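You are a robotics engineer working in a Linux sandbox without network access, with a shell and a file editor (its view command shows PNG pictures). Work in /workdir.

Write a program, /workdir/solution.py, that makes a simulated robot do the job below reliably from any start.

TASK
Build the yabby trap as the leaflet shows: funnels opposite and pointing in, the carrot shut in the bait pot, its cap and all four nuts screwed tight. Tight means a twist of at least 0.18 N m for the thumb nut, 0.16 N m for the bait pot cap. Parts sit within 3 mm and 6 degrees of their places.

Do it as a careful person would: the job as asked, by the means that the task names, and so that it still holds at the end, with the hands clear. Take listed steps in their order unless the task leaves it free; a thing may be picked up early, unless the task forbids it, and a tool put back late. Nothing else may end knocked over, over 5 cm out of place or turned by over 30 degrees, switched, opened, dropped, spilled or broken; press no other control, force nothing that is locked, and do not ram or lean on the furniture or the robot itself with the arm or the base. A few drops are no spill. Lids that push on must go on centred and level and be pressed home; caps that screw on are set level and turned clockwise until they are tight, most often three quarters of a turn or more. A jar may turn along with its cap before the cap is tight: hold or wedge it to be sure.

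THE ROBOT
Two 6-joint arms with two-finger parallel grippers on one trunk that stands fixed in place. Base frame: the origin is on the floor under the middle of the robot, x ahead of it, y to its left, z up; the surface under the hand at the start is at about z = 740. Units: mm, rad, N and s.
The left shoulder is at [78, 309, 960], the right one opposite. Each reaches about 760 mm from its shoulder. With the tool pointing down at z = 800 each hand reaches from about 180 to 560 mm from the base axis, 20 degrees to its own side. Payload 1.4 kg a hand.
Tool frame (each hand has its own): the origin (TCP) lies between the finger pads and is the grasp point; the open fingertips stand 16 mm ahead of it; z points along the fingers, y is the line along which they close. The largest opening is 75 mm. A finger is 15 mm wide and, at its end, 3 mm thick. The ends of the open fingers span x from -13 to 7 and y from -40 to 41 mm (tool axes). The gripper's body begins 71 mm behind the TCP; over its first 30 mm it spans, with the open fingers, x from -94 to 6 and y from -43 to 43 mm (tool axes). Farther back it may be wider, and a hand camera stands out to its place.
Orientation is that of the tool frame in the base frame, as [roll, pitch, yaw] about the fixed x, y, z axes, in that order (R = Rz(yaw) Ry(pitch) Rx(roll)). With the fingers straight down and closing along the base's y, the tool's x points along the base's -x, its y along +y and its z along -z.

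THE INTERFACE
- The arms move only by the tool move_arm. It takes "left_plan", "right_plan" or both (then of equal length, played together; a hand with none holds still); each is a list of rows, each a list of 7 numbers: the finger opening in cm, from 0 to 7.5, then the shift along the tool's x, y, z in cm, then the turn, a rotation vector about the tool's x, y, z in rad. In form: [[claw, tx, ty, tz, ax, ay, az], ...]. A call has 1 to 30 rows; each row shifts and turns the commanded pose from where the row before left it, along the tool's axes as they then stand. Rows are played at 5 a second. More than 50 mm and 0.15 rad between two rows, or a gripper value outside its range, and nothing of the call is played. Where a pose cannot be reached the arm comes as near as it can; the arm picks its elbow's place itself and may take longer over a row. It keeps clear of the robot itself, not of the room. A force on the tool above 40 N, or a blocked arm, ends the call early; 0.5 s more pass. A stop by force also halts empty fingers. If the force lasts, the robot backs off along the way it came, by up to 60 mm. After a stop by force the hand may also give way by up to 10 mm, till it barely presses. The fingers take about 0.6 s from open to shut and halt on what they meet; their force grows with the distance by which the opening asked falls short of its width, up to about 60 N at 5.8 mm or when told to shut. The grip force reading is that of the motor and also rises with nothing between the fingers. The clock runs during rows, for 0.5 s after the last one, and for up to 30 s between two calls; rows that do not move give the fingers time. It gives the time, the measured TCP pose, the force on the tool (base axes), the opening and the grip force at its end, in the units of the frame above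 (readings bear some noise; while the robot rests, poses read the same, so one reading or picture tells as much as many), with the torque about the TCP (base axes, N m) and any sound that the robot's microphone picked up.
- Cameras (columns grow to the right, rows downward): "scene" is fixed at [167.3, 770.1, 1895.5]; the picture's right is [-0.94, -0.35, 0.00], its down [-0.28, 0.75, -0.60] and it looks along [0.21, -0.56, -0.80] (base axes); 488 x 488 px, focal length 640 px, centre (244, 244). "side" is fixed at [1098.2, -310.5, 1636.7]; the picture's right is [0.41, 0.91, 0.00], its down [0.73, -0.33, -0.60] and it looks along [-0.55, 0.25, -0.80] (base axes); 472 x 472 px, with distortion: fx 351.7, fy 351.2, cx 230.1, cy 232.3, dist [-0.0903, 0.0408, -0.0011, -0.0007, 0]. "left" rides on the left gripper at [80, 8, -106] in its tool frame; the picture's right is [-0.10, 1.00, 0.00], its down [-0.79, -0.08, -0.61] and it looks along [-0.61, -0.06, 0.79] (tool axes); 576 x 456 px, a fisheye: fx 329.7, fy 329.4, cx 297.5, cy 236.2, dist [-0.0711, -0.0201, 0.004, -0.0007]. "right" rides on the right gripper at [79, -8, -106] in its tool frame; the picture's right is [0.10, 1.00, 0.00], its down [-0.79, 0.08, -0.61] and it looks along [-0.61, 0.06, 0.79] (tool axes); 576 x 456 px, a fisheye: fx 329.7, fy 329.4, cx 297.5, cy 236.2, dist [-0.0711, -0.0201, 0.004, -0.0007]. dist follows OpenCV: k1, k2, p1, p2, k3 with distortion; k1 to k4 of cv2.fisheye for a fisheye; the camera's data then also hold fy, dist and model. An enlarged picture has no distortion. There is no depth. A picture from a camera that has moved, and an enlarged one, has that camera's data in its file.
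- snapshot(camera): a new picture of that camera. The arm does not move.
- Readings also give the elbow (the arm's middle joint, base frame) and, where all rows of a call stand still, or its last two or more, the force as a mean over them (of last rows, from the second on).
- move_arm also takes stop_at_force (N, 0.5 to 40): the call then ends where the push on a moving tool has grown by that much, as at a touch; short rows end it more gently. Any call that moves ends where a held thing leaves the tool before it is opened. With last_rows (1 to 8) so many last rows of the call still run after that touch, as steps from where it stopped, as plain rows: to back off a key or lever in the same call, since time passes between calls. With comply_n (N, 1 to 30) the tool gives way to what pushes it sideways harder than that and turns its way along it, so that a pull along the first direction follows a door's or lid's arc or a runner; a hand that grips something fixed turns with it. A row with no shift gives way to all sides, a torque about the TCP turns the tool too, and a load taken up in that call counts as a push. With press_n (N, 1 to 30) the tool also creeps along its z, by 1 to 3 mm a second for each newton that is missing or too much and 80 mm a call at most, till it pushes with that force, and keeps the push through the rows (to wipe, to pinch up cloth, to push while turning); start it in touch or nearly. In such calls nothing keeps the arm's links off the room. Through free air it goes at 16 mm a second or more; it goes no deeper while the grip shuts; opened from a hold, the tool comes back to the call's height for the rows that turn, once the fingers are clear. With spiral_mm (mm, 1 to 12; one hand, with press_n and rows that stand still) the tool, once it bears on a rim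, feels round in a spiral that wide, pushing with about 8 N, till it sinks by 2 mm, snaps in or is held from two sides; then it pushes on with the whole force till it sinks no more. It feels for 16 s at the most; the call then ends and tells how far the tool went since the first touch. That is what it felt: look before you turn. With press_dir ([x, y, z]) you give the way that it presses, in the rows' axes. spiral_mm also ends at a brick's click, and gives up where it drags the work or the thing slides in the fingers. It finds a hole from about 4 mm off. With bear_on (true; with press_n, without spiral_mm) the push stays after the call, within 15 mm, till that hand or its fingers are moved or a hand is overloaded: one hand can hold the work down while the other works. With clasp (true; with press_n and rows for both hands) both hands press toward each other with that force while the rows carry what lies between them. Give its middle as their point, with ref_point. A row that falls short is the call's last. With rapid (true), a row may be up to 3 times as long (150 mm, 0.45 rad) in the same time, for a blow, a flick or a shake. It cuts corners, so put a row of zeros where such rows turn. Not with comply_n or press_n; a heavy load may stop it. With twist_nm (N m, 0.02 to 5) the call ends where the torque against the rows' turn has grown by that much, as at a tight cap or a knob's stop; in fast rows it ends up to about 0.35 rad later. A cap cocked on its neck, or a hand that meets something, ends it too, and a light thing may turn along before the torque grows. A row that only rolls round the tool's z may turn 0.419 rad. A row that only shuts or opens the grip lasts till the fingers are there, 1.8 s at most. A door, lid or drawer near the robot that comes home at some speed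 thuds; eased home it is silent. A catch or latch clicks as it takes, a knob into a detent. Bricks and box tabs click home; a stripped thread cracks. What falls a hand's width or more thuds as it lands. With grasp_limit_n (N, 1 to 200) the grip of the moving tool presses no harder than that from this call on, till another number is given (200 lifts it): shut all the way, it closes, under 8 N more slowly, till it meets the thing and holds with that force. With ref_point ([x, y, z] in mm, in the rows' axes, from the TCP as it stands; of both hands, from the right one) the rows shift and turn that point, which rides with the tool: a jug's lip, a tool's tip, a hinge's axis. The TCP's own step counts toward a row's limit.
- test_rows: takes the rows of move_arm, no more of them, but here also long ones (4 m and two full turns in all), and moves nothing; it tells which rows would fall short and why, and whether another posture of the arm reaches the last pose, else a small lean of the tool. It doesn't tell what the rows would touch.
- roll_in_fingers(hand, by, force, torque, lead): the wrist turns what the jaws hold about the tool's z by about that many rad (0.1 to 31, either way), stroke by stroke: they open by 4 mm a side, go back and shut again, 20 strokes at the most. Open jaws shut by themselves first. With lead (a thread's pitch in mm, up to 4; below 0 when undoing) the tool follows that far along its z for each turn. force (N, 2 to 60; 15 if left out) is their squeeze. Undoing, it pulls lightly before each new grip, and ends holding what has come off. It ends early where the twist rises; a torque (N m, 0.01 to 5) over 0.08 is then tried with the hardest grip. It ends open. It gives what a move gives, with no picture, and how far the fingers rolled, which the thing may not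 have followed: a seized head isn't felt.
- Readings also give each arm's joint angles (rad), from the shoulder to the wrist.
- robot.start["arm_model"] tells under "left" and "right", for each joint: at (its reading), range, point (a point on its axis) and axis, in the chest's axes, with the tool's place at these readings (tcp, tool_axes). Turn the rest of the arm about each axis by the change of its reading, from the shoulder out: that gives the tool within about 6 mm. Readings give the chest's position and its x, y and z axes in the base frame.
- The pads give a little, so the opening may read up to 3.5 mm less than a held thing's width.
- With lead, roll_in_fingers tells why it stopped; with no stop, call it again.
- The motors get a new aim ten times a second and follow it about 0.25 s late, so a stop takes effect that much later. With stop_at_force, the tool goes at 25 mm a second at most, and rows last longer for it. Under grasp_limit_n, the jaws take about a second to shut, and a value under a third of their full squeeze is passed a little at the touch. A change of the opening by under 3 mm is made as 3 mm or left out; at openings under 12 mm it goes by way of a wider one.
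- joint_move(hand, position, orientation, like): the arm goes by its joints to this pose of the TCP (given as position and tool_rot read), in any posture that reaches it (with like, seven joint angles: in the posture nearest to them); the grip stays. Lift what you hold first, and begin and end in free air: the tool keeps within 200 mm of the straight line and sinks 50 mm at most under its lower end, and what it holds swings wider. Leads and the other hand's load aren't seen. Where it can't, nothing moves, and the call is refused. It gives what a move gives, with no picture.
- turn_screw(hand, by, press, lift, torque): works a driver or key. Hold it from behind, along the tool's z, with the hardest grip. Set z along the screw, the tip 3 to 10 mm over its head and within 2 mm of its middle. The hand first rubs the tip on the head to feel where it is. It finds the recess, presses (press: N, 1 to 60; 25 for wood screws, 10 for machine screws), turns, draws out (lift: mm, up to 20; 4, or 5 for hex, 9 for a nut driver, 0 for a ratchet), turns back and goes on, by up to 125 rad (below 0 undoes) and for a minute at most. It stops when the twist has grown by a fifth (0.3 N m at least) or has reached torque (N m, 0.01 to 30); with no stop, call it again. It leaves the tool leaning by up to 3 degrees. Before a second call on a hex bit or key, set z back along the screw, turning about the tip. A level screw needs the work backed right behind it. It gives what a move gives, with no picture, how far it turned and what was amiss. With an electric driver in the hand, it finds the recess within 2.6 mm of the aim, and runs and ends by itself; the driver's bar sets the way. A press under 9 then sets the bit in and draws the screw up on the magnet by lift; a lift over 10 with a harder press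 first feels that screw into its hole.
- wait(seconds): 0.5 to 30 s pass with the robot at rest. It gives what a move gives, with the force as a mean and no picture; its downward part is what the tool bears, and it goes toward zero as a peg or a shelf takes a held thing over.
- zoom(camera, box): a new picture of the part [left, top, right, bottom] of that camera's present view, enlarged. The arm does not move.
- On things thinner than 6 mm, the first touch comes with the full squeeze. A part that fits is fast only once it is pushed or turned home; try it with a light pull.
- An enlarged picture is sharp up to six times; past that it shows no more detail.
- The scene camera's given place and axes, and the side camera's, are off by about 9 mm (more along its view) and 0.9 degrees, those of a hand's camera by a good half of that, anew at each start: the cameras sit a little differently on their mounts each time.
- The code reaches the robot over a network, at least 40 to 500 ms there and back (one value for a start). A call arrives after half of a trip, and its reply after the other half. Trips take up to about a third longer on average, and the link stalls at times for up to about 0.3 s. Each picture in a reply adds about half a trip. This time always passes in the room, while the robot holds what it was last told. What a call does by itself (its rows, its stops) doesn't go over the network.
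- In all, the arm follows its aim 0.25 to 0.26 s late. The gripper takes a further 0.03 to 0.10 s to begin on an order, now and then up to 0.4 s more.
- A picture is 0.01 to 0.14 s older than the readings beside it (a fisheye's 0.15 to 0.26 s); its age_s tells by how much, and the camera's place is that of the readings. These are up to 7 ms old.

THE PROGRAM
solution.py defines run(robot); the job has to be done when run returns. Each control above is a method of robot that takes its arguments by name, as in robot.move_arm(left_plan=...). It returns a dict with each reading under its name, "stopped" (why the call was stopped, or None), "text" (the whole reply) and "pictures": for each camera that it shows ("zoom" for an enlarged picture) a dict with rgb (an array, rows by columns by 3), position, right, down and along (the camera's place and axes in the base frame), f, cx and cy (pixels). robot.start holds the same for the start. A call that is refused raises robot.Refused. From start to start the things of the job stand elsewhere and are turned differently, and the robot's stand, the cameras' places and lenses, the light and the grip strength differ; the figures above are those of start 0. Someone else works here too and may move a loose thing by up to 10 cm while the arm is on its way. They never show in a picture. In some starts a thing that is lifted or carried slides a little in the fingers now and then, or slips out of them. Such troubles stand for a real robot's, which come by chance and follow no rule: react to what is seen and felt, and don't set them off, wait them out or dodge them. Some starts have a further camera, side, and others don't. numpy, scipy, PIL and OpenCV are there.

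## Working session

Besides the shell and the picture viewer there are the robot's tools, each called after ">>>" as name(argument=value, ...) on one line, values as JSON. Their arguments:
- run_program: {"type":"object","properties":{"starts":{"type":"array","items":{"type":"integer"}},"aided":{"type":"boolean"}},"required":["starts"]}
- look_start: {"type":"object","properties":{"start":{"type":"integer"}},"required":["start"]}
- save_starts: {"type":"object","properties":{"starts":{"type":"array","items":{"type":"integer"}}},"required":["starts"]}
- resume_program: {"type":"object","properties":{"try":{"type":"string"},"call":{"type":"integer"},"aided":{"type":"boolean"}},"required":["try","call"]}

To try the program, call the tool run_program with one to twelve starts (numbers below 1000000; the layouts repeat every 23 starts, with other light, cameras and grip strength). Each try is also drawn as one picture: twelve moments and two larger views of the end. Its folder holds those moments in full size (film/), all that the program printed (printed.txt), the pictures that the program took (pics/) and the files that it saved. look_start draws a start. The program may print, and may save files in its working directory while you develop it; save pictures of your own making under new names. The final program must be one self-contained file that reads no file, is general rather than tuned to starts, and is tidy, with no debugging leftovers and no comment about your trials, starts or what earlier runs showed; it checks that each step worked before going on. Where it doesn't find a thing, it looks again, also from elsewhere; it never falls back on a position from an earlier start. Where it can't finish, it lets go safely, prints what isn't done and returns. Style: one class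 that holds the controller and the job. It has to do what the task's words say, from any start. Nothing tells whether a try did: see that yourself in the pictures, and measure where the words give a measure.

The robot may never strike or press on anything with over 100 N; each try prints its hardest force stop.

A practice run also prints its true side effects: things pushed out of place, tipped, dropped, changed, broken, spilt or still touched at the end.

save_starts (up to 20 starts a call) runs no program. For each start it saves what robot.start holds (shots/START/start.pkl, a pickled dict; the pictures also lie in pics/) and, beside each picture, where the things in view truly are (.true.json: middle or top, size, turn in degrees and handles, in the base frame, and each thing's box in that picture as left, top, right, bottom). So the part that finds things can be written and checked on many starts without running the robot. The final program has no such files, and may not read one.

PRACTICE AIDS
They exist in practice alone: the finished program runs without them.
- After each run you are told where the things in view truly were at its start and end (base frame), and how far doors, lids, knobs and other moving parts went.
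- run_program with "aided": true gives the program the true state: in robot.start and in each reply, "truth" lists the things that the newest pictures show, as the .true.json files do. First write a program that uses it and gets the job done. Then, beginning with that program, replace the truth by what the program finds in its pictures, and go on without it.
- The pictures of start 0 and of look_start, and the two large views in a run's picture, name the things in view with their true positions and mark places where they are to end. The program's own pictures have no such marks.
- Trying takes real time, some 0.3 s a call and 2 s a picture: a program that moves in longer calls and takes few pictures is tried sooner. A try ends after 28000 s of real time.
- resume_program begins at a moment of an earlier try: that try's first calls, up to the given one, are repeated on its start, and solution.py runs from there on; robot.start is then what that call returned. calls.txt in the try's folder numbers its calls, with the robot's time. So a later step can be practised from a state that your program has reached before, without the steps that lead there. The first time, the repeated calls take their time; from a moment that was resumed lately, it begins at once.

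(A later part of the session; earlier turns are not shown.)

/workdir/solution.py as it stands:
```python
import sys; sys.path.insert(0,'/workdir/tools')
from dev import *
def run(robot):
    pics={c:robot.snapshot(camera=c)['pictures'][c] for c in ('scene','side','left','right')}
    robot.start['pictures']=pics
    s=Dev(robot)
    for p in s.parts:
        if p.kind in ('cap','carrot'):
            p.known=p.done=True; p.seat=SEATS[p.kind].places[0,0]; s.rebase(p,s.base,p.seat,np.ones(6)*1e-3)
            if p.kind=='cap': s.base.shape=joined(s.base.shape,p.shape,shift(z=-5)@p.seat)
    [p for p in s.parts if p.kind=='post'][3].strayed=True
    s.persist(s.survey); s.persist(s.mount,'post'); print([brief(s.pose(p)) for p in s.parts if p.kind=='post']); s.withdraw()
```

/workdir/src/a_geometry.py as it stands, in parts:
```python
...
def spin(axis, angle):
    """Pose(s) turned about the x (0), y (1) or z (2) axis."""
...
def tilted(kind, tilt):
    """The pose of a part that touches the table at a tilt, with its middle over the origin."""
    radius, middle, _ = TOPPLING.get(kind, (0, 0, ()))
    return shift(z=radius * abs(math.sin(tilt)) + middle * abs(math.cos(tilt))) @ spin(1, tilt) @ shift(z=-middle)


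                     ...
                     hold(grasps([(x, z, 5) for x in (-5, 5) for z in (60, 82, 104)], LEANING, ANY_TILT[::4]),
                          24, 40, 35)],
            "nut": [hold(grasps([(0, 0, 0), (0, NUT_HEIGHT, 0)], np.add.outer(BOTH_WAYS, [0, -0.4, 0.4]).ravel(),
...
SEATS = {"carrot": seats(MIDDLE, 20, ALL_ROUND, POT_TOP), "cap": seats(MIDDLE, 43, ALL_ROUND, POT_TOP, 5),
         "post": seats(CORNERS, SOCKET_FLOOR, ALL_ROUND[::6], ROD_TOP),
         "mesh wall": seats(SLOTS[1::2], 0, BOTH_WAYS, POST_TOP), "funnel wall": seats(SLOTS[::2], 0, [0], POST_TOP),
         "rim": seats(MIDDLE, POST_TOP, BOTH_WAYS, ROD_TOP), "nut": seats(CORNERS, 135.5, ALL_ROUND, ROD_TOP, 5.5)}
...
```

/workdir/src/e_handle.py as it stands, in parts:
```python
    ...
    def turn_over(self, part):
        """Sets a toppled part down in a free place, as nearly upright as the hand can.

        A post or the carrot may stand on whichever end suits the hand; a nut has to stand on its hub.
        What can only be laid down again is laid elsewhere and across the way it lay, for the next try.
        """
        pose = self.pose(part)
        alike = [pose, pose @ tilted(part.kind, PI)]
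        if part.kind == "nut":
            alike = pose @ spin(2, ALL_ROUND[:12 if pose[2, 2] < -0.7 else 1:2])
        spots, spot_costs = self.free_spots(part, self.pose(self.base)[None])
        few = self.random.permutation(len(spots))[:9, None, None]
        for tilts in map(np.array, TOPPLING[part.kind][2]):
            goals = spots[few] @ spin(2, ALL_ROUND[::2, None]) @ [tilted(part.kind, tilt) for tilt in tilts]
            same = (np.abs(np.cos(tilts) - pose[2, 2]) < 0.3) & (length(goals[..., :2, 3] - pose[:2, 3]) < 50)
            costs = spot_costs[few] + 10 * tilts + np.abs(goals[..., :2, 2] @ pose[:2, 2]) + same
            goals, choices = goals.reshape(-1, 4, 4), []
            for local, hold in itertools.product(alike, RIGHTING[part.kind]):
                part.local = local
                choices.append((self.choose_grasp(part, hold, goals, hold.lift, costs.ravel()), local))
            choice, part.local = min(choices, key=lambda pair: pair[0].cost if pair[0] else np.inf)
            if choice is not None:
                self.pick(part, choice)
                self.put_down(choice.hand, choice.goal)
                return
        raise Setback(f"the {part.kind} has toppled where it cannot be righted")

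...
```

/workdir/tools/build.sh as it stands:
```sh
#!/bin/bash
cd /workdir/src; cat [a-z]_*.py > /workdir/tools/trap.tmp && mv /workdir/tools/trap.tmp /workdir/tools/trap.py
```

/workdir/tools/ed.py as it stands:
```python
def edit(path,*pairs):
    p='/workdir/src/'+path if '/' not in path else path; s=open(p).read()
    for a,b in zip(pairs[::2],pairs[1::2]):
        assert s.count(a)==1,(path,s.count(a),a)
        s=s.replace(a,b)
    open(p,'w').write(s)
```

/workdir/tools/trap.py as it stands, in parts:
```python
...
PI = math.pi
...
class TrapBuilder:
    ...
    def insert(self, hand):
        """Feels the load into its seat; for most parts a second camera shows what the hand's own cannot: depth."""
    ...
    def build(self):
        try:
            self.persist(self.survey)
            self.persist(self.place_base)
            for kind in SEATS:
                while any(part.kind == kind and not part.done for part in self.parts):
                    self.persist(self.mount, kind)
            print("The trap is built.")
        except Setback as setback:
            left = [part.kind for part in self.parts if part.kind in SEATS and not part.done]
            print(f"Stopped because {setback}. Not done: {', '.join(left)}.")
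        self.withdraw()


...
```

```bash
cd /workdir; export OMP_NUM_THREADS=1 OPENBLAS_NUM_THREADS=1; python3 - <<'E'
import sys,re; sys.path.insert(0,'tools')
from ed import edit
edit('e_handle.py','alike = [pose, pose @ tilted(part.kind, PI)]','alike = [pose, pose @ tilted(part.kind, PI) @ spin(2, PI)]')
E
tools/build.sh; (timeout 400 python3 /tmp/mp1.py 2 24 > /tmp/p2c.txt 2>&1 & timeout 400 python3 /tmp/mp1.py 19 24 > /tmp/p19c.txt 2>&1; wait); cat /tmp/p2c.txt /tmp/p19c.txt | tr -d "'" | grep -v "\[[-0-9,]* t0\] OK"
```

```text
0 433,205 gap 6 yaw -90  [] SETBACK the post has toppled w cpu 4
9 341,392 gap 27 yaw -7  [346,375 t90, 339,300 t0] OK cpu 3
15 688,431 gap 20 yaw 74  [] SETBACK the post has toppled w cpu 1
ok 22 of 24
0 172,-51 gap 10 yaw -86  [] SETBACK the post has toppled w cpu 3
4 431,436 gap 7 yaw 37  [306,564 t90, 299,559 t0] OK cpu 3
10 347,288 gap 13 yaw 31  [231,568 t90, 259,619 t0] OK cpu 4
20 190,208 gap 35 yaw 77  [] SETBACK the post has toppled w cpu 4
ok 22 of 24
```

>>> resume_program(try="runs/055_start393", call=210)

```text
start 393: the program ran to its end; ended at 732 s after 139 calls; force stops 0; side effects: none; picture: runs/058_start393/film.png
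truly, at the start (base frame, mm): yabby trap base middle [610.0, 52.0, 811.0], turned -97.0 degrees; corner post middle [351.0, 443.0, 796.0], turned -120.0 degrees; mesh wall middle [556.0, 237.0, 800.0], turned 4.0 degrees; corner post middle [391.0, 382.0, 796.0], turned -98.0 degrees; mesh wall middle [552.0, 291.0, 800.0], turned 4.0 degrees; corner post middle [443.0, 519.0, 796.0], turned -52.0 degrees; funnel wall middle [548.0, 354.0, 800.0], turned 4.0 degrees; corner post middle [661.0, 483.0, 796.0], turned -82.0 degrees; funnel wall middle [544.0, 407.0, 800.0], turned 4.0 degrees; carrot chunk middle [493.0, -367.0, 764.0], turned 157.0 degrees; top rim middle [740.0, -278.0, 764.0], turned -17.0 degrees; thumb nut middle [504.0, -247.0, 746.0], turned 36.0 degrees; thumb nut middle [368.0, -115.0, 746.0], turned 107.0 degrees; thumb nut middle [248.0, -197.0, 746.0], turned 43.0 degrees; thumb nut middle [517.0, -525.0, 746.0], turned 108.0 degrees; bait pot cap middle [365.0, -267.0, 752.0], turned -46.0 degrees
truly, at the end (base frame, mm): yabby trap base middle [315.0, 3.0, 811.0], turned -90.0 degrees; corner post middle [426.0, 116.0, 806.0], turned -89.0 degrees; mesh wall middle [556.0, 237.0, 800.0], turned 4.0 degrees; corner post middle [391.0, 382.0, 796.0], turned -98.0 degrees; mesh wall middle [552.0, 291.0, 800.0], turned 4.0 degrees; corner post middle [342.0, 276.0, 796.0], turned 128.0 degrees; funnel wall middle [548.0, 354.0, 800.0], turned 4.0 degrees; corner post middle [661.0, 483.0, 796.0], turned -82.0 degrees; funnel wall middle [544.0, 407.0, 800.0], turned 4.0 degrees; top rim middle [740.0, -278.0, 764.0], turned -17.0 degrees; thumb nut middle [504.0, -247.0, 746.0], turned 36.0 degrees; thumb nut middle [291.0, -383.0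, 746.0], turned 53.0 degrees; thumb nut middle [248.0, -197.0, 746.0], turned 43.0 degrees; thumb nut middle [517.0, -525.0, 746.0], turned 108.0 degrees; bait pot cap middle [315.0, 3.0, 791.0], turned -53.0 degrees; wall rack middle [550.0, 315.0, 755.0], turned 4.0 degrees
['P(432 115 750 y90 t0)', 'P(399 383 740 y-8 t0)', 'P(668 481 740 y8 t0)', 'P(348 282 740 y-49 t0)']
```

```bash
cd /workdir; grep -n "" runs/058_start393/log.txt | sed -n '/> turn_over/,/< recheck/p' | cut -c1-230; grep -c "leant" runs/058_start393/log.txt
```

```text
140:  46  528     > turn_over post@439,147
141:  46  528      > take post@439,259 choice(left tilt 112 at [-8.7  0.  77.5] goal P(265 228 751 y-8 t90) cost 19.80)
142:  46  528       > go left P(439 205 815 y90 t23) P(439 193 787 y90 t23) P(439 182 760 y90 t23) P(439 182 795 y90 t23)
143:  48  543       fit 79 left post match 0.82 level 0.66 n 147 surprise 1.7 stout 0.0 move [ 0.3 -0.1 -0.1  1.4 -0.4  0.7]
144:  50  546       fit 80 left post match 0.75 level 0.68 n 125 surprise 1.6 stout 0.0 move [ 0.1 -0.1 -0.1  1.   0.1  0.4]
145:  51  549       grip 0 l tcp [438.1 182.1 759.5] lag [ 1 13 -3 -2  3  8] F [-0.2, -0.4, 1.0] T [0.01, 0.03, -0.04] gap 21.2 54.1
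146:  52  551      > put_down left P(265 228 751 y-8 t90)
147:  52  551       > go left P(340 217 795 y172 t22) P(340 217 760 y172 t22)
148:  54  556       fit 81 left post match 0.78 level 0.64 n 101 surprise 1.7 stout 0.0 move [ 0.5 -3.3  0.   5.3  0.8  0.4]
149:  56  561       pushed miss [-3.5  2.2  0.1] l tcp [337.1 219.  760.7] lag [ 4 19 -1 -4  4  7] F [-1.5, 1.1, 4.1] T [-0.06, -0.02, -0.03] gap 21.2 53.7
150:  56  561       > release left
151:  57  562        pushed miss [0.6 1.2 0.2] l tcp [337.7 220.2 760.9] lag [ 1 -2 -2 15 15 -1] F [0.7, -0.5, -1.1] T [-0.07, -0.08, 0.03] gap 21.2 54.1
152:  58  564        grip 48 l tcp [337.8 221.5 760.6] lag [ 2 -3 -3 15 10  2] F [0.7, -1.2, 0.2] T [-0.08, -0.05, 0.03] gap 48.2 0.0
153:  60  566       fit 82 left post match 0.87 level 0.72 n 154 surprise 0.6 stout 0.0 move [ 0.1 -0.  -0.   0.1  0.9 -0.4]
154:  60  566     < turn_over None cpu 5
155:  60  566     > turn_over post@260,231
156:  60  566      > take post@371,214 choice(left tilt 90 at [-9.  0. 79.] goal P(314 314 751 y-104 t90) cost 16.80)
157:  60  566       > go left P(293 226 820 y171 t0) P(293 226 790 y171 t0) P(293 226 760 y171 t0) P(293 226 795 y171 t0)
158:  62  570       fit 83 left post match 0.88 level 0.72 n 178 surprise 0.6 stout 0.0 move [-0.1  0.   0.   0.2 -0.1  0.1]
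159:  64  574       fit 84 left post match 0.89 level 0.81 n 138 surprise 1.4 stout 0.0 move [ 0.   0.1  0.  -0.   0.4 -0.9]
160:  65  576       grip 0 l tcp [292.9 226.9 759.5] lag [ 4  6  5 -6 -1  1] F [2.9, 0.8, 2.6] T [-0.01, 0.04, 0.01] gap 21.4 53.5
161:  66  578      > put_down left P(314 314 751 y-104 t90)
162:  66  578       > go left P(294 237 795 y-104 t0) P(294 237 760 y-104 t0)
163:  68  584       fit 85 left post match 0.85 level 0.77 n 79 surprise 0.6 stout 0.0 move [ 0.4  0.2  0.   0.2  0.4 -0.1]
164:  70  588       pushed miss [-0.2  0.9 -0.4] l tcp [294.1 238.  759.8] lag [ 2 13  0 -7  0  4] F [-0.4, 1.8, 2.6] T [-0.01, 0.08, -0.07] gap 21.4 53.8
165:  70  588       > release left
166:  71  590        pushed miss [-5.2 -1.7  1. ] l tcp [288.9 236.4 760.8] lag [ -2   3   3  10 -18   0] F [1.3, -0.7, 0.2] T [0.2, -0.05, -0.01] gap 21.4 53.8
167:  72  591        grip 48 l tcp [287.1 234.9 761.3] lag [-3  3  3  3 -8 -1] F [0.7, 0.4, -0.3] T [0.09, -0.02, -0.01] gap 48.4 0.1
168:  74  593       fit 86 left post match 0.89 level 0.71 n 184 surprise 2.0 stout 0.0 move [-0.1 -0.1 -0.1  0.5 -5.6  3. ]
169:  74  593     > turn_over post@308,313
170:  74  593      > take post@281,205 choice(left tilt 73 at [-8.3  0.  83.7] goal P(340 280 740 y-51 t0) cost 1.53)
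171:  74  593       > go left P(306 304 816 y-104 t18) P(304 295 788 y-104 t18) P(301 286 759 y-104 t18) P(301 286 794 y-104 t18)
172:  76  598       fit 87 left post match 1.00 level 0.92 n 143 surprise 1.1 stout 0.0 move [-0.1 -0.   0.  -0.1  1.   0.5]
173:  78  602       fit 88 left post match 0.96 level 0.89 n 121 surprise 0.9 stout 0.0 move [ 0.1  0.1  0.   0.1  0.2 -0.2]
174:  79  604       grip 0 l tcp [299.9 287.  759.6] lag [ 6 13 -4  0 -5  7] F [0.6, 0.4, 0.7] T [0.04, 0.05, -0.03] gap 21.2 53.7
175:  80  606      > put_down left P(340 280 740 y-51 t0)
176:  80  606       > go left P(334 287 859 y129 t72) P(334 287 824 y129 t72)
177:  83  617       fit 89 left post match 0.84 level 0.78 n 67 surprise 0.7 stout 0.0 move [ 0.1 -0.2 -0.1  0.6  0.3 -0.8]
178:  85  622       pushed miss [ 0.5 -0.  -0.9] l tcp [334.8 286.7 823.7] lag [-5  9  4 10 16 -8] F [-0.6, -0.5, 4.6] T [-0.03, 0.12, 0.07] gap 21.2 53.9
179:  85  622       > release left
180:  86  623        pushed miss [ 4.3 -2.9  7.7] l tcp [339.  284.  831.4] lag [ -2  -9  -9  -8 -16   1] F [-0.9, -1.7, -0.8] T [0.04, 0.07, 0.07] gap 21.2 53.8
181:  87  624        grip 48 l tcp [343.4 285.1 835.6] lag [ -4  -7 -10  36 -10 -19] F [-1.1, 1.6, 0.8] T [0.05, 0.06, 0.05] gap 48.2 0.1
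182:  89  626       fit 90 left post match 0.86 level 0.10 n 262 surprise 2.9 stout 0.0 move [0.1 0.  1.6 3.4 7.6 0.3]
183:  89  626    < recheck None cpu 10
0
```

```bash
cd /workdir; python3 - <<'E'
import sys,re; sys.path.insert(0,'tools')
from ed import edit
edit('a_geometry.py','24, 40, 35)]','24, 38, 35)]')
edit('g_job.py' if 'left = [part.kind' in open('src/g_job.py').read() else 'f_fit.py','left = [part.kind for part in self.parts if part.kind in SEATS and not part.done]','left = [kind for kind in SEATS for part in self.parts if part.kind == kind and not part.done]')
E
tools/mockall.sh > /tmp/mockall4.out; diff <(cat /tmp/mockall3.out) /tmp/mockall4.out | cut -c1-400 | head -40; echo; grep -c "" /tmp/mockall4.out; grep -i "setback\|stopped\|limit\|Trace" /tmp/mockall4.out | cut -c1-300; diff -r /tmp/src_054 src; awk 'length>120' tools/trap.py; python3 -m pyflakes tools/trap.py 2>&1 | head
```

```text
24
diff -r /tmp/src_054/a_geometry.py src/a_geometry.py
209a210
> LINK_SPARE = 24.0  # how far the corners of the links may stand out of these balls toward the table
409,411c410,412
< # Half width and half height of the parts that can topple, and the tilts at which they may be set down.
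< TOPPLING = {"carrot": (14.5, 24.3, (0, 0.17, PI / 2)), "post": (11.0, POST_HEIGHT / 2, (0, 0.08, PI / 2)),
<             "nut": (13.1, NUT_HEIGHT / 2, (0.15, 0.35, PI / 2, 1.74, PI))}
---
> # Half width and half height of the parts that can topple, and the tilts at which they may be set down, best first.
> TOPPLING = {"carrot": (14.5, 24.3, ([0, 0.17], [PI / 2])), "post": (11.0, POST_HEIGHT / 2, ([0, 0.08], [PI / 2])),
>             "nut": (13.1, NUT_HEIGHT / 2, ([0.15, 0.35], [PI / 2, 1.74], [PI]))}
533c534,536
< # Holds for toppled parts; a nut on its edge can be taken by its knurl or by its faces.
---
> LEANING = np.add.outer(BOTH_WAYS, [0, -0.3, 0.3]).ravel()
> # Holds for toppled parts.  A post in a tight place is taken by the tips of a leaning hand;
> # a nut on its edge can be taken by its knurl or by its faces.
535c538,540
<             "post": [hold(grasps([(0, 80, 0)], BOTH_WAYS, ANY_TILT), 22, 48, 35)],
---
>             "post": [hold(grasps([(0, 80, 0)], BOTH_WAYS, ANY_TILT), 22, 48, 35),
>                      hold(grasps([(x, z, 5) for x in (-5, 5) for z in (60, 82, 104)], LEANING, ANY_TILT[::4]),
>                           24, 38, 35)],
diff -r /tmp/src_054/c_core.py src/c_core.py
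389c389,390
<             height = (own[..., 2] - own[..., 3]).min(-1) - TABLE
---
>             heights = own[..., 2] - own[..., 3] - TABLE
>             height = np.minimum(heights.min(-1), heights[..., :-len(fine)].min(-1) - LINK_SPARE)
diff -r /tmp/src_054/e_handle.py src/e_handle.py
149c149
<         """Sets the load gently on a spot of the table."""
---
>         """Sets the load gently on a spot of the table, turned about its own axis as it sits in the fingers."""
152a153
>         spot = spot @ spin(2, heading(inverse(spot) @ self.pose(part)))
204c205
<         What can only be laid down again is laid across the way it lay, for the next try.
---
>         What can only be laid down again is laid elsewhere and across the way it lay, for the next try.
206,207c207,208
<         pose, tilts, choices = self.pose(part), np.array(TOPPLING[part.kind][2]), []
<         alike = [pose, pose @ tilted(part.kind, PI)]
---
>         pose = self.pose(part)
>         alike = [pose, pose @ tilted(part.kind, PI) @ spin(2, PI)]
210,220c211,226
<         spots, costs = (found[:8] for found in self.free_spots(part, self.pose(self.base)[None]))
<         goals = (spots[:, None, None] @ spin(2, ALL_ROUND[::2, None]) @ [tilted(part.kind, tilt) for tilt in tilts])
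<         costs = costs[:, None, None] + 10 * tilts + np.abs(goals[..., :2, 2] @ pose[:2, 2])
<         for local, hold in itertools.product(alike, RIGHTING[part.kind]):
<             part.local = local
<             choices.append((self.choose_grasp(part, hold, goals.reshape(-1, 4, 4), hold.lift, costs.ravel()), local))
<         choice, part.local = min(choices, key=lambda pair: pair[0].cost if pair[0] else np.inf)
<         if choice is None:
<             raise Setback(f"the {part.kind} has toppled where it cannot be righted")
<         self.pick(part, choice)
<         self.put_down(choice.hand, choice.goal)
---
>         spots, spot_costs = self.free_spots(part, self.pose(self.base)[None])
>         few = self.random.permutation(len(spots))[:9, None, None]
>         for tilts in map(np.array, TOPPLING[part.kind][2]):
>             goals = spots[few] @ spin(2, ALL_ROUND[::2, None]) @ [tilted(part.kind, tilt) for tilt in tilts]
>             same = (np.abs(np.cos(tilts) - pose[2, 2]) < 0.3) & (length(goals[..., :2, 3] - pose[:2, 3]) < 50)
>             costs = spot_costs[few] + 10 * tilts + np.abs(goals[..., :2, 2] @ pose[:2, 2]) + same
>             goals, choices = goals.reshape(-1, 4, 4), []
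>             for local, hold in itertools.product(alike, RIGHTING[part.kind]):
>                 part.local = local
>                 choices.append((self.choose_grasp(part, hold, goals, hold.lift, costs.ravel()), local))
>             choice, part.local = min(choices, key=lambda pair: pair[0].cost if pair[0] else np.inf)
>             if choice is not None:
>                 self.pick(part, choice)
>                 self.put_down(choice.hand, choice.goal)
>                 return
>         raise Setback(f"the {part.kind} has toppled where it cannot be righted")
diff -r /tmp/src_054/g_job.py src/g_job.py
142c142
<             left = [part.kind for part in self.parts if part.kind in SEATS and not part.done]
---
>             left = [kind for kind in SEATS for part in self.parts if part.kind == kind and not part.done]
python3.13: No module named pyflakes
```

```bash
cd /workdir; tools/build.sh; cp tools/trap.py solution.py; rm -rf /tmp/src_059; cp -r src /tmp/src_059; python3 -c "import solution; print('ok')"; df -h /workdir | tail -1
```

```text
ok
/dev/vda        252G   28G   54G  34% /
```

>>> run_program(starts=[395,396,397,398,399,400,401,402,403,404,405,406])

```text
start 395: the program ran to its end; ended at 2339 s after 1283 calls; force stops 0; side effects: none; picture: runs/059_start395/film.png
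truly, at the start (base frame, mm): yabby trap base middle [606.0, -49.0, 811.0], turned -89.0 degrees; corner post middle [521.0, 467.0, 796.0], turned -111.0 degrees; mesh wall middle [494.0, 129.0, 800.0], turned -1.0 degrees; corner post middle [418.0, 389.0, 796.0], turned -115.0 degrees; mesh wall middle [495.0, 183.0, 800.0], turned -1.0 degrees; corner post middle [670.0, 317.0, 796.0], turned -111.0 degrees; funnel wall middle [497.0, 246.0, 800.0], turned -1.0 degrees; corner post middle [479.0, 369.0, 796.0], turned -51.0 degrees; funnel wall middle [498.0, 300.0, 800.0], turned -1.0 degrees; carrot chunk middle [533.0, -380.0, 764.0], turned 58.0 degrees; top rim middle [771.0, -362.0, 764.0], turned -178.0 degrees; thumb nut middle [478.0, -237.0, 746.0], turned -108.0 degrees; thumb nut middle [343.0, -131.0, 746.0], turned -6.0 degrees; thumb nut middle [427.0, -232.0, 746.0], turned 114.0 degrees; thumb nut middle [457.0, -523.0, 746.0], turned 138.0 degrees; bait pot cap middle [394.0, -373.0, 752.0], turned 146.0 degrees
truly, at the end (base frame, mm): yabby trap base middle [312.0, -34.0, 811.0], turned -92.0 degrees; corner post middle [419.0, -151.0, 806.0], turned 174.0 degrees; mesh wall middle [200.0, -29.0, 808.0], turned 88.0 degrees; corner post middle [429.0, 73.0, 806.0], turned -88.0 degrees; mesh wall middle [424.0, -39.0, 808.0], turned -92.0 degrees; corner post middle [195.0, -141.0, 806.0], turned 177.0 degrees; funnel wall middle [307.0, -136.0, 808.0], turned -2.0 degrees; corner post middle [205.0, 82.0, 806.0], turned -4.0 degrees; funnel wall middle [316.0, 68.0, 808.0], turned 178.0 degrees; top rim middle [312.0, -34.0, 886.0], turned 178.0 degrees; thumb nut middle [205.0, 83.0, 876.0], turned -157.0 degrees; thumb nut middle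 [195.0, -141.0, 876.0], turned -68.0 degrees; thumb nut middle [419.0, -151.0, 876.0], turned 31.0 degrees; thumb nut middle [429.0, 73.0, 876.0], turned -150.0 degrees; bait pot cap middle [312.0, -34.0, 791.0], turned 150.0 degrees; wall rack middle [496.0, 208.0, 755.0], turned -1.0 degrees
Setback: the nut does not get tight.
The trap is built.

start 396: the program ran to its end; ended at 2107 s after 1041 calls; force stops 0; side effects: none; picture: runs/059_start396/film.png
truly, at the start (base frame, mm): yabby trap base middle [602.0, 49.0, 811.0], turned -96.0 degrees; corner post middle [605.0, 546.0, 796.0], turned -99.0 degrees; mesh wall middle [485.0, 238.0, 800.0], turned 1.0 degrees; corner post middle [452.0, 489.0, 796.0], turned -122.0 degrees; mesh wall middle [484.0, 292.0, 800.0], turned 1.0 degrees; corner post middle [675.0, 458.0, 796.0], turned -99.0 degrees; funnel wall middle [482.0, 355.0, 800.0], turned 1.0 degrees; corner post middle [665.0, 374.0, 796.0], turned -88.0 degrees; funnel wall middle [481.0, 409.0, 800.0], turned 1.0 degrees; carrot chunk middle [407.0, -459.0, 764.0], turned -143.0 degrees; top rim middle [632.0, -261.0, 764.0], turned -99.0 degrees; thumb nut middle [354.0, -55.0, 746.0], turned -68.0 degrees; thumb nut middle [275.0, -283.0, 746.0], turned 133.0 degrees; thumb nut middle [328.0, -266.0, 746.0], turned -25.0 degrees; thumb nut middle [420.0, -136.0, 746.0], turned 14.0 degrees; bait pot cap middle [550.0, -496.0, 752.0], turned 33.0 degrees
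truly, at the end (base frame, mm): yabby trap base middle [323.0, -5.0, 811.0], turned -91.0 degrees; corner post middle [436.0, 105.0, 806.0], turned -90.0 degrees; mesh wall middle [435.0, -7.0, 808.0], turned -91.0 degrees; corner post middle [209.0, -115.0, 806.0], turned -90.0 degrees; mesh wall middle [210.0, -3.0, 808.0], turned -91.0 degrees; corner post middle [433.0, -118.0, 806.0], turned 178.0 degrees; funnel wall middle [321.0, -107.0, 808.0], turned -1.0 degrees; corner post middle [213.0, 108.0, 806.0], turned -92.0 degrees; funnel wall middle [324.0, 97.0, 808.0], turned 179.0 degrees; top rim middle [324.0, -6.0, 886.0], turned -1.0 degrees; thumb nut middle [213.0, 108.0, 876.0], turned -70.0 degrees; thumb nut middle [209.0, -115.0, 876.0], turned 136.0 degrees; thumb nut middle [433.0, -119.0, 876.0], turned -19.0 degrees; thumb nut middle [437.0, 105.0, 876.0], turned 42.0 degrees; bait pot cap middle [323.0, -5.0, 791.0], turned 161.0 degrees; wall rack middle [483.0, 317.0, 755.0], turned 1.0 degrees
The trap is built.

start 397: the program ran to its end; ended at 1936 s after 996 calls; force stops 0; side effects: none; picture: runs/059_start397/film.png
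truly, at the start (base frame, mm): yabby trap base middle [583.0, 15.0, 811.0], turned -91.0 degrees; corner post middle [438.0, 491.0, 796.0], turned -123.0 degrees; mesh wall middle [565.0, 194.0, 800.0], turned 0.0 degrees; corner post middle [422.0, 372.0, 796.0], turned -116.0 degrees; mesh wall middle [565.0, 248.0, 800.0], turned 0.0 degrees; corner post middle [485.0, 441.0, 796.0], turned -64.0 degrees; funnel wall middle [566.0, 311.0, 800.0], turned 0.0 degrees; corner post middle [414.0, 280.0, 796.0], turned -55.0 degrees; funnel wall middle [566.0, 365.0, 800.0], turned 0.0 degrees; carrot chunk middle [538.0, -314.0, 764.0], turned 155.0 degrees; top rim middle [719.0, -310.0, 764.0], turned -97.0 degrees; thumb nut middle [334.0, -155.0, 746.0], turned -2.0 degrees; thumb nut middle [417.0, -84.0, 746.0], turned 126.0 degrees; thumb nut middle [323.0, -413.0, 746.0], turned 98.0 degrees; thumb nut middle [378.0, -310.0, 746.0], turned 19.0 degrees; bait pot cap middle [392.0, -546.0, 752.0], turned -72.0 degrees
truly, at the end (base frame, mm): yabby trap base middle [325.0, -6.0, 811.0], turned -93.0 degrees; corner post middle [207.0, -112.0, 806.0], turned 179.0 degrees; mesh wall middle [436.0, -10.0, 808.0], turned -93.0 degrees; corner post middle [442.0, 101.0, 806.0], turned -89.0 degrees; mesh wall middle [212.0, 0.0, 808.0], turned -92.0 degrees; corner post middle [217.0, 112.0, 806.0], turned -92.0 degrees; funnel wall middle [319.0, -108.0, 808.0], turned -3.0 degrees; corner post middle [431.0, -122.0, 806.0], turned 177.0 degrees; funnel wall middle [329.0, 98.0, 808.0], turned 177.0 degrees; top rim middle [326.0, -6.0, 886.0], turned -2.0 degrees; thumb nut middle [442.0, 101.0, 876.0], turned -5.0 degrees; thumb nut middle [208.0,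 -113.0, 876.0], turned 118.0 degrees; thumb nut middle [432.0, -122.0, 876.0], turned 116.0 degrees; thumb nut middle [218.0, 111.0, 876.0], turned 47.0 degrees; bait pot cap middle [325.0, -6.0, 791.0], turned -48.0 degrees; wall rack middle [566.0, 274.0, 755.0], turned -1.0 degrees
The trap is built.

start 398: the program ran to its end; ended at 2060 s after 1007 calls; force stops 0; side effects: none; picture: runs/059_start398/film.png
truly, at the start (base frame, mm): yabby trap base middle [573.0, 49.0, 811.0], turned -97.0 degrees; corner post middle [593.0, 548.0, 796.0], turned -85.0 degrees; mesh wall middle [519.0, 238.0, 800.0], turned -4.0 degrees; corner post middle [398.0, 469.0, 796.0], turned -81.0 degrees; mesh wall middle [523.0, 292.0, 800.0], turned -4.0 degrees; corner post middle [463.0, 466.0, 796.0], turned -130.0 degrees; funnel wall middle [527.0, 355.0, 800.0], turned -4.0 degrees; corner post middle [528.0, 506.0, 796.0], turned -104.0 degrees; funnel wall middle [531.0, 409.0, 800.0], turned -4.0 degrees; carrot chunk middle [584.0, -427.0, 764.0], turned 130.0 degrees; top rim middle [663.0, -255.0, 764.0], turned -89.0 degrees; thumb nut middle [420.0, -177.0, 746.0], turned 24.0 degrees; thumb nut middle [379.0, 56.0, 746.0], turned -157.0 degrees; thumb nut middle [272.0, -194.0, 746.0], turned 66.0 degrees; thumb nut middle [384.0, -335.0, 746.0], turned 134.0 degrees; bait pot cap middle [468.0, -329.0, 752.0], turned 106.0 degrees
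truly, at the end (base frame, mm): yabby trap base middle [330.0, 15.0, 811.0], turned -92.0 degrees; corner post middle [445.0, 124.0, 806.0], turned -90.0 degrees; mesh wall middle [441.0, 12.0, 808.0], turned -92.0 degrees; corner post middle [214.0, -93.0, 806.0], turned -90.0 degrees; mesh wall middle [218.0, 19.0, 808.0], turned -92.0 degrees; corner post middle [221.0, 131.0, 806.0], turned 177.0 degrees; funnel wall middle [326.0, -87.0, 808.0], turned -2.0 degrees; corner post middle [438.0, -100.0, 806.0], turned 176.0 degrees; funnel wall middle [333.0, 118.0, 808.0], turned 178.0 degrees; top rim middle [329.0, 14.0, 886.0], turned -2.0 degrees; thumb nut middle [438.0, -100.0, 876.0], turned -147.0 degrees; thumb nut middle [445.0, 124.0, 876.0], turned 125.0 degrees; thumb nut middle [221.0, 131.0, 876.0], turned -117.0 degrees; thumb nut middle [214.0, -93.0, 876.0], turned 168.0 degrees; bait pot cap middle [330.0, 15.0, 791.0], turned 102.0 degrees; wall rack middle [525.0, 317.0, 755.0], turned -4.0 degrees
Setback: the nut slipped out of the fingers.
The trap is built.

start 399: the program ran to its end; ended at 2306 s after 1045 calls; force stops 0; side effects: none; picture: runs/059_start399/film.png
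truly, at the start (base frame, mm): yabby trap base middle [570.0, 112.0, 811.0], turned -91.0 degrees; corner post middle [354.0, 558.0, 796.0], turned -113.0 degrees; mesh wall middle [552.0, 291.0, 800.0], turned -3.0 degrees; corner post middle [416.0, 526.0, 796.0], turned -131.0 degrees; mesh wall middle [555.0, 345.0, 800.0], turned -3.0 degrees; corner post middle [663.0, 607.0, 796.0], turned -75.0 degrees; funnel wall middle [558.0, 408.0, 800.0], turned -3.0 degrees; corner post middle [573.0, 527.0, 796.0], turned -58.0 degrees; funnel wall middle [561.0, 462.0, 800.0], turned -3.0 degrees; carrot chunk middle [435.0, -298.0, 764.0], turned 106.0 degrees; top rim middle [677.0, -171.0, 764.0], turned -96.0 degrees; thumb nut middle [405.0, -93.0, 746.0], turned -32.0 degrees; thumb nut middle [487.0, -459.0, 746.0], turned 125.0 degrees; thumb nut middle [351.0, -255.0, 746.0], turned 115.0 degrees; thumb nut middle [384.0, -346.0, 746.0], turned -76.0 degrees; bait pot cap middle [329.0, -63.0, 752.0], turned 61.0 degrees
truly, at the end (base frame, mm): yabby trap base middle [322.0, 5.0, 811.0], turned -89.0 degrees; corner post middle [431.0, 120.0, 806.0], turned -86.0 degrees; mesh wall middle [434.0, 8.0, 808.0], turned -89.0 degrees; corner post middle [207.0, 114.0, 806.0], turned -180.0 degrees; mesh wall middle [209.0, 2.0, 808.0], turned -89.0 degrees; corner post middle [436.0, -104.0, 806.0], turned 179.0 degrees; funnel wall middle [323.0, -97.0, 808.0], turned 1.0 degrees; corner post middle [212.0, -109.0, 806.0], turned -87.0 degrees; funnel wall middle [319.0, 108.0, 808.0], turned -179.0 degrees; top rim middle [323.0, 4.0, 886.0], turned 1.0 degrees; thumb nut middle [431.0, 120.0, 876.0], turned -26.0 degrees; thumb nut middle [207.0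, 115.0, 876.0], turned 136.0 degrees; thumb nut middle [212.0, -109.0, 876.0], turned 117.0 degrees; thumb nut middle [436.0, -104.0, 876.0], turned -56.0 degrees; bait pot cap middle [322.0, 5.0, 791.0], turned 72.0 degrees; wall rack middle [557.0, 372.0, 755.0], turned -3.0 degrees
The trap is built.

start 400: the program ran to its end; ended at 2067 s after 1073 calls; force stops 0; side effects: none; picture: runs/059_start400/film.png
truly, at the start (base frame, mm): yabby trap base middle [500.0, 213.0, 811.0], turned -91.0 degrees; corner post middle [473.0, 721.0, 796.0], turned -109.0 degrees; mesh wall middle [529.0, 382.0, 800.0], turned 0.0 degrees; corner post middle [308.0, 600.0, 796.0], turned -127.0 degrees; mesh wall middle [529.0, 436.0, 800.0], turned 0.0 degrees; corner post middle [619.0, 690.0, 796.0], turned -72.0 degrees; funnel wall middle [529.0, 499.0, 800.0], turned 0.0 degrees; corner post middle [355.0, 481.0, 796.0], turned -108.0 degrees; funnel wall middle [528.0, 553.0, 800.0], turned 0.0 degrees; carrot chunk middle [619.0, -342.0, 764.0], turned 176.0 degrees; top rim middle [594.0, -134.0, 764.0], turned 103.0 degrees; thumb nut middle [277.0, -70.0, 746.0], turned 116.0 degrees; thumb nut middle [338.0, 207.0, 746.0], turned 115.0 degrees; thumb nut middle [361.0, -115.0, 746.0], turned -118.0 degrees; thumb nut middle [327.0, -318.0, 746.0], turned -157.0 degrees; bait pot cap middle [369.0, -229.0, 752.0], turned -146.0 degrees
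truly, at the end (base frame, mm): yabby trap base middle [326.0, -2.0, 811.0], turned -94.0 degrees; corner post middle [445.0, 102.0, 806.0], turned 179.0 degrees; mesh wall middle [213.0, 6.0, 808.0], turned -94.0 degrees; corner post middle [221.0, 118.0, 806.0], turned 177.0 degrees; mesh wall middle [437.0, -10.0, 808.0], turned -94.0 degrees; corner post middle [430.0, -121.0, 806.0], turned 172.0 degrees; funnel wall middle [318.0, -104.0, 808.0], turned -4.0 degrees; corner post middle [206.0, -106.0, 806.0], turned 178.0 degrees; funnel wall middle [333.0, 101.0, 808.0], turned 176.0 degrees; top rim middle [326.0, -2.0, 886.0], turned 176.0 degrees; thumb nut middle [206.0, -106.0, 876.0], turned 6.0 degrees; thumb nut middle [221.0, 117.0, 876.0], turned -56.0 degrees; thumb nut middle [445.0, 102.0, 876.0], turned -116.0 degrees; thumb nut middle [430.0, -121.0, 876.0], turned -155.0 degrees; bait pot cap middle [326.0, -2.0, 791.0], turned -174.0 degrees; wall rack middle [529.0, 461.0, 755.0], turned 0.0 degrees
The trap is built.

start 401: the program ran to its end; ended at 2337 s after 1105 calls; force stops 0; side effects: none; picture: runs/059_start401/film.png
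truly, at the start (base frame, mm): yabby trap base middle [573.0, -42.0, 811.0], turned -95.0 degrees; corner post middle [413.0, 367.0, 796.0], turned -79.0 degrees; mesh wall middle [567.0, 139.0, 800.0], turned 4.0 degrees; corner post middle [397.0, 314.0, 796.0], turned -84.0 degrees; mesh wall middle [563.0, 192.0, 800.0], turned 4.0 degrees; corner post middle [485.0, 381.0, 796.0], turned -126.0 degrees; funnel wall middle [558.0, 255.0, 800.0], turned 4.0 degrees; corner post middle [595.0, 385.0, 796.0], turned -102.0 degrees; funnel wall middle [554.0, 309.0, 800.0], turned 4.0 degrees; carrot chunk middle [289.0, -198.0, 764.0], turned 18.0 degrees; top rim middle [645.0, -330.0, 764.0], turned -1.0 degrees; thumb nut middle [468.0, -232.0, 746.0], turned -70.0 degrees; thumb nut middle [365.0, 7.0, 746.0], turned -90.0 degrees; thumb nut middle [402.0, -223.0, 746.0], turned 99.0 degrees; thumb nut middle [530.0, -572.0, 746.0], turned 79.0 degrees; bait pot cap middle [445.0, -491.0, 752.0], turned -138.0 degrees
truly, at the end (base frame, mm): yabby trap base middle [327.0, -8.0, 811.0], turned -94.0 degrees; corner post middle [208.0, -113.0, 806.0], turned -90.0 degrees; mesh wall middle [214.0, -1.0, 808.0], turned -94.0 degrees; corner post middle [431.0, -126.0, 806.0], turned 176.0 degrees; mesh wall middle [438.0, -15.0, 808.0], turned -94.0 degrees; corner post middle [222.0, 111.0, 806.0], turned 175.0 degrees; funnel wall middle [321.0, -110.0, 808.0], turned -4.0 degrees; corner post middle [446.0, 97.0, 806.0], turned -94.0 degrees; funnel wall middle [334.0, 94.0, 808.0], turned 176.0 degrees; top rim middle [327.0, -7.0, 886.0], turned -4.0 degrees; thumb nut middle [208.0, -113.0, 876.0], turned -49.0 degrees; thumb nut middle [223.0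, 111.0, 876.0], turned 110.0 degrees; thumb nut middle [432.0, -127.0, 876.0], turned -7.0 degrees; thumb nut middle [446.0, 97.0, 876.0], turned 125.0 degrees; bait pot cap middle [327.0, -8.0, 791.0], turned -112.0 degrees; wall rack middle [562.0, 217.0, 755.0], turned 5.0 degrees
The trap is built.

start 402: the program ran to its end; ended at 1989 s after 1060 calls; force stops 0; side effects: none; picture: runs/059_start402/film.png
truly, at the start (base frame, mm): yabby trap base middle [638.0, 105.0, 811.0], turned -87.0 degrees; corner post middle [407.0, 534.0, 796.0], turned -88.0 degrees; mesh wall middle [472.0, 279.0, 800.0], turned -3.0 degrees; corner post middle [488.0, 553.0, 796.0], turned -84.0 degrees; mesh wall middle [475.0, 333.0, 800.0], turned -3.0 degrees; corner post middle [636.0, 560.0, 796.0], turned -110.0 degrees; funnel wall middle [478.0, 396.0, 800.0], turned -3.0 degrees; corner post middle [486.0, 501.0, 796.0], turned -91.0 degrees; funnel wall middle [481.0, 450.0, 800.0], turned -3.0 degrees; carrot chunk middle [382.0, -206.0, 764.0], turned 148.0 degrees; top rim middle [664.0, -214.0, 764.0], turned -93.0 degrees; thumb nut middle [436.0, 88.0, 746.0], turned 17.0 degrees; thumb nut middle [281.0, -305.0, 746.0], turned 141.0 degrees; thumb nut middle [406.0, -118.0, 746.0], turned 120.0 degrees; thumb nut middle [370.0, -7.0, 746.0], turned -115.0 degrees; bait pot cap middle [456.0, -192.0, 752.0], turned -9.0 degrees
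truly, at the end (base frame, mm): yabby trap base middle [323.0, -1.0, 811.0], turned -87.0 degrees; corner post middle [428.0, 117.0, 806.0], turned -87.0 degrees; mesh wall middle [435.0, 4.0, 808.0], turned -87.0 degrees; corner post middle [216.0, -118.0, 806.0], turned -177.0 degrees; mesh wall middle [210.0, -6.0, 808.0], turned -87.0 degrees; corner post middle [440.0, -107.0, 806.0], turned 179.0 degrees; funnel wall middle [327.0, -102.0, 808.0], turned 3.0 degrees; corner post middle [205.0, 105.0, 806.0], turned -178.0 degrees; funnel wall middle [318.0, 101.0, 808.0], turned -177.0 degrees; top rim middle [323.0, -1.0, 886.0], turned 2.0 degrees; thumb nut middle [429.0, 117.0, 876.0], turned -73.0 degrees; thumb nut middle [217.0, -118.0, 876.0], turned 166.0 degrees; thumb nut middle [205.0, 105.0, 876.0], turned 108.0 degrees; thumb nut middle [440.0, -107.0, 876.0], turned 137.0 degrees; bait pot cap middle [323.0, -1.0, 791.0], turned -15.0 degrees; wall rack middle [477.0, 359.0, 755.0], turned -3.0 degrees
The trap is built.

start 403: the program ran to its end; ended at 1871 s after 984 calls; force stops 0; side effects: none; picture: runs/059_start403/film.png
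truly, at the start (base frame, mm): yabby trap base middle [595.0, 47.0, 811.0], turned -87.0 degrees; corner post middle [477.0, 559.0, 796.0], turned -112.0 degrees; mesh wall middle [539.0, 244.0, 800.0], turned -1.0 degrees; corner post middle [438.0, 489.0, 796.0], turned -117.0 degrees; mesh wall middle [540.0, 298.0, 800.0], turned -1.0 degrees; corner post middle [647.0, 523.0, 796.0], turned -84.0 degrees; funnel wall middle [541.0, 361.0, 800.0], turned -1.0 degrees; corner post middle [488.0, 488.0, 796.0], turned -78.0 degrees; funnel wall middle [542.0, 415.0, 800.0], turned -1.0 degrees; carrot chunk middle [467.0, -436.0, 764.0], turned -132.0 degrees; top rim middle [639.0, -243.0, 764.0], turned -87.0 degrees; thumb nut middle [334.0, 70.0, 746.0], turned 157.0 degrees; thumb nut middle [382.0, -42.0, 746.0], turned -56.0 degrees; thumb nut middle [456.0, -313.0, 746.0], turned -88.0 degrees; thumb nut middle [676.0, -420.0, 746.0], turned -136.0 degrees; bait pot cap middle [381.0, -199.0, 752.0], turned 55.0 degrees
truly, at the end (base frame, mm): yabby trap base middle [333.0, 7.0, 811.0], turned -89.0 degrees; corner post middle [442.0, 122.0, 806.0], turned -179.0 degrees; mesh wall middle [444.0, 11.0, 808.0], turned -89.0 degrees; corner post middle [223.0, -107.0, 806.0], turned 94.0 degrees; mesh wall middle [220.0, 5.0, 808.0], turned -89.0 degrees; corner post middle [447.0, -102.0, 806.0], turned 179.0 degrees; funnel wall middle [335.0, -95.0, 808.0], turned 1.0 degrees; corner post middle [218.0, 116.0, 806.0], turned -90.0 degrees; funnel wall middle [332.0, 110.0, 808.0], turned -179.0 degrees; top rim middle [332.0, 6.0, 886.0], turned 1.0 degrees; thumb nut middle [218.0, 117.0, 876.0], turned 136.0 degrees; thumb nut middle [223.0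, -107.0, 876.0], turned -83.0 degrees; thumb nut middle [447.0, -102.0, 876.0], turned -80.0 degrees; thumb nut middle [442.0, 122.0, 876.0], turned -100.0 degrees; bait pot cap middle [333.0, 7.0, 791.0], turned 46.0 degrees; wall rack middle [541.0, 326.0, 755.0], turned -1.0 degrees
The trap is built.

start 404: the program ran to its end; ended at 2084 s after 1116 calls; force stops 0; side effects: none; picture: runs/059_start404/film.png
truly, at the start (base frame, mm): yabby trap base middle [625.0, -40.0, 811.0], turned -91.0 degrees; corner post middle [374.0, 296.0, 796.0], turned -114.0 degrees; mesh wall middle [558.0, 136.0, 800.0], turned -4.0 degrees; corner post middle [451.0, 365.0, 796.0], turned -69.0 degrees; mesh wall middle [562.0, 190.0, 800.0], turned -4.0 degrees; corner post middle [624.0, 432.0, 796.0], turned -53.0 degrees; funnel wall middle [566.0, 253.0, 800.0], turned -4.0 degrees; corner post middle [426.0, 267.0, 796.0], turned -96.0 degrees; funnel wall middle [570.0, 307.0, 800.0], turned -4.0 degrees; carrot chunk middle [506.0, -543.0, 764.0], turned 135.0 degrees; top rim middle [787.0, -336.0, 764.0], turned -175.0 degrees; thumb nut middle [455.0, -197.0, 746.0], turned 114.0 degrees; thumb nut middle [268.0, -473.0, 746.0], turned 98.0 degrees; thumb nut middle [608.0, -228.0, 746.0], turned -92.0 degrees; thumb nut middle [529.0, -419.0, 746.0], turned 44.0 degrees; bait pot cap middle [348.0, -354.0, 752.0], turned 60.0 degrees
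truly, at the end (base frame, mm): yabby trap base middle [319.0, 3.0, 811.0], turned -90.0 degrees; corner post middle [207.0, -109.0, 806.0], turned -89.0 degrees; mesh wall middle [207.0, 4.0, 808.0], turned -90.0 degrees; corner post middle [431.0, -108.0, 806.0], turned 176.0 degrees; mesh wall middle [431.0, 4.0, 808.0], turned -90.0 degrees; corner post middle [430.0, 116.0, 806.0], turned -90.0 degrees; funnel wall middle [318.0, -99.0, 808.0], turned 0.0 degrees; corner post middle [206.0, 115.0, 806.0], turned -91.0 degrees; funnel wall middle [318.0, 106.0, 808.0], turned -180.0 degrees; top rim middle [320.0, 3.0, 886.0], turned 180.0 degrees; thumb nut middle [431.0, -108.0, 876.0], turned 15.0 degrees; thumb nut middle [207.0, 115.0, 876.0], turned 180.0 degrees; thumb nut middle [207.0, -109.0, 876.0], turned -72.0 degrees; thumb nut middle [431.0, 116.0, 876.0], turned -156.0 degrees; bait pot cap middle [319.0, 3.0, 791.0], turned 25.0 degrees; wall rack middle [564.0, 215.0, 755.0], turned -4.0 degrees
Setback: the nut is not where it was.
Setback: the nut slipped out of the fingers.
Setback: the nut lies upside down.
The trap is built.

start 405: the program ran to its end; ended at 1915 s after 1070 calls; force stops 0; side effects: none; picture: runs/059_start405/film.png
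truly, at the start (base frame, mm): yabby trap base middle [598.0, 34.0, 811.0], turned -89.0 degrees; corner post middle [466.0, 547.0, 796.0], turned -55.0 degrees; mesh wall middle [471.0, 221.0, 800.0], turned 2.0 degrees; corner post middle [582.0, 475.0, 796.0], turned -66.0 degrees; mesh wall middle [469.0, 275.0, 800.0], turned 2.0 degrees; corner post middle [412.0, 468.0, 796.0], turned -114.0 degrees; funnel wall middle [467.0, 338.0, 800.0], turned 2.0 degrees; corner post middle [631.0, 460.0, 796.0], turned -75.0 degrees; funnel wall middle [466.0, 392.0, 800.0], turned 2.0 degrees; carrot chunk middle [462.0, -173.0, 764.0], turned 79.0 degrees; top rim middle [729.0, -283.0, 764.0], turned 92.0 degrees; thumb nut middle [330.0, 79.0, 746.0], turned -158.0 degrees; thumb nut middle [479.0, -457.0, 746.0], turned -176.0 degrees; thumb nut middle [330.0, -112.0, 746.0], turned 55.0 degrees; thumb nut middle [309.0, -347.0, 746.0], turned -88.0 degrees; bait pot cap middle [463.0, -390.0, 752.0], turned 44.0 degrees
truly, at the end (base frame, mm): yabby trap base middle [330.0, 1.0, 811.0], turned -90.0 degrees; corner post middle [217.0, 112.0, 806.0], turned -91.0 degrees; mesh wall middle [442.0, 2.0, 808.0], turned -90.0 degrees; corner post middle [441.0, 114.0, 806.0], turned -86.0 degrees; mesh wall middle [218.0, 1.0, 808.0], turned -89.0 degrees; corner post middle [443.0, -110.0, 806.0], turned 179.0 degrees; funnel wall middle [331.0, -102.0, 808.0], turned 0.0 degrees; corner post middle [218.0, -112.0, 806.0], turned -89.0 degrees; funnel wall middle [329.0, 103.0, 808.0], turned -179.0 degrees; top rim middle [330.0, 0.0, 886.0], turned -180.0 degrees; thumb nut middle [441.0, 114.0, 876.0], turned 166.0 degrees; thumb nut middle [217.0, 112.0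, 876.0], turned -138.0 degrees; thumb nut middle [219.0, -112.0, 876.0], turned 60.0 degrees; thumb nut middle [443.0, -110.0, 876.0], turned -76.0 degrees; bait pot cap middle [330.0, 1.0, 791.0], turned 98.0 degrees; wall rack middle [469.0, 305.0, 755.0], turned 2.0 degrees
Setback: the nut is not where it was.
The trap is built.

start 406: the program ran to its end; ended at 2107 s after 1083 calls; force stops 0; side effects: none; picture: runs/059_start406/film.png
truly, at the start (base frame, mm): yabby trap base middle [577.0, 19.0, 811.0], turned -179.0 degrees; corner post middle [317.0, 465.0, 796.0], turned -103.0 degrees; mesh wall middle [484.0, 192.0, 800.0], turned 1.0 degrees; corner post middle [535.0, 454.0, 796.0], turned -89.0 degrees; mesh wall middle [483.0, 246.0, 800.0], turned 1.0 degrees; corner post middle [501.0, 503.0, 796.0], turned -56.0 degrees; funnel wall middle [483.0, 309.0, 800.0], turned 1.0 degrees; corner post middle [470.0, 409.0, 796.0], turned -109.0 degrees; funnel wall middle [482.0, 363.0, 800.0], turned 1.0 degrees; carrot chunk middle [403.0, -247.0, 764.0], turned 166.0 degrees; top rim middle [656.0, -276.0, 764.0], turned -82.0 degrees; thumb nut middle [476.0, -260.0, 746.0], turned -11.0 degrees; thumb nut middle [441.0, -412.0, 746.0], turned -95.0 degrees; thumb nut middle [372.0, 76.0, 746.0], turned -11.0 degrees; thumb nut middle [333.0, 3.0, 746.0], turned 24.0 degrees; bait pot cap middle [371.0, -425.0, 752.0], turned 8.0 degrees
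truly, at the end (base frame, mm): yabby trap base middle [326.0, 2.0, 811.0], turned -179.0 degrees; corner post middle [435.0, 117.0, 806.0], turned -178.0 degrees; mesh wall middle [438.0, 5.0, 808.0], turned -89.0 degrees; corner post middle [216.0, -113.0, 806.0], turned -178.0 degrees; mesh wall middle [213.0, -1.0, 808.0], turned -89.0 degrees; corner post middle [440.0, -107.0, 806.0], turned 180.0 degrees; funnel wall middle [328.0, -100.0, 808.0], turned 2.0 degrees; corner post middle [211.0, 111.0, 806.0], turned 180.0 degrees; funnel wall middle [323.0, 105.0, 808.0], turned -178.0 degrees; top rim middle [325.0, 1.0, 886.0], turned 1.0 degrees; thumb nut middle [441.0, -107.0, 876.0], turned -103.0 degrees; thumb nut middle [435.0, 117.0, 876.0], turned 0.0 degrees; thumb nut middle [211.0, 111.0, 876.0], turned -47.0 degrees; thumb nut middle [217.0, -113.0, 876.0], turned -38.0 degrees; bait pot cap middle [326.0, 2.0, 791.0], turned 12.0 degrees; wall rack middle [484.0, 276.0, 755.0], turned 1.0 degrees
Setback: the nut slipped out of the fingers.
Setback: the nut lies upside down.
The trap is built.
```

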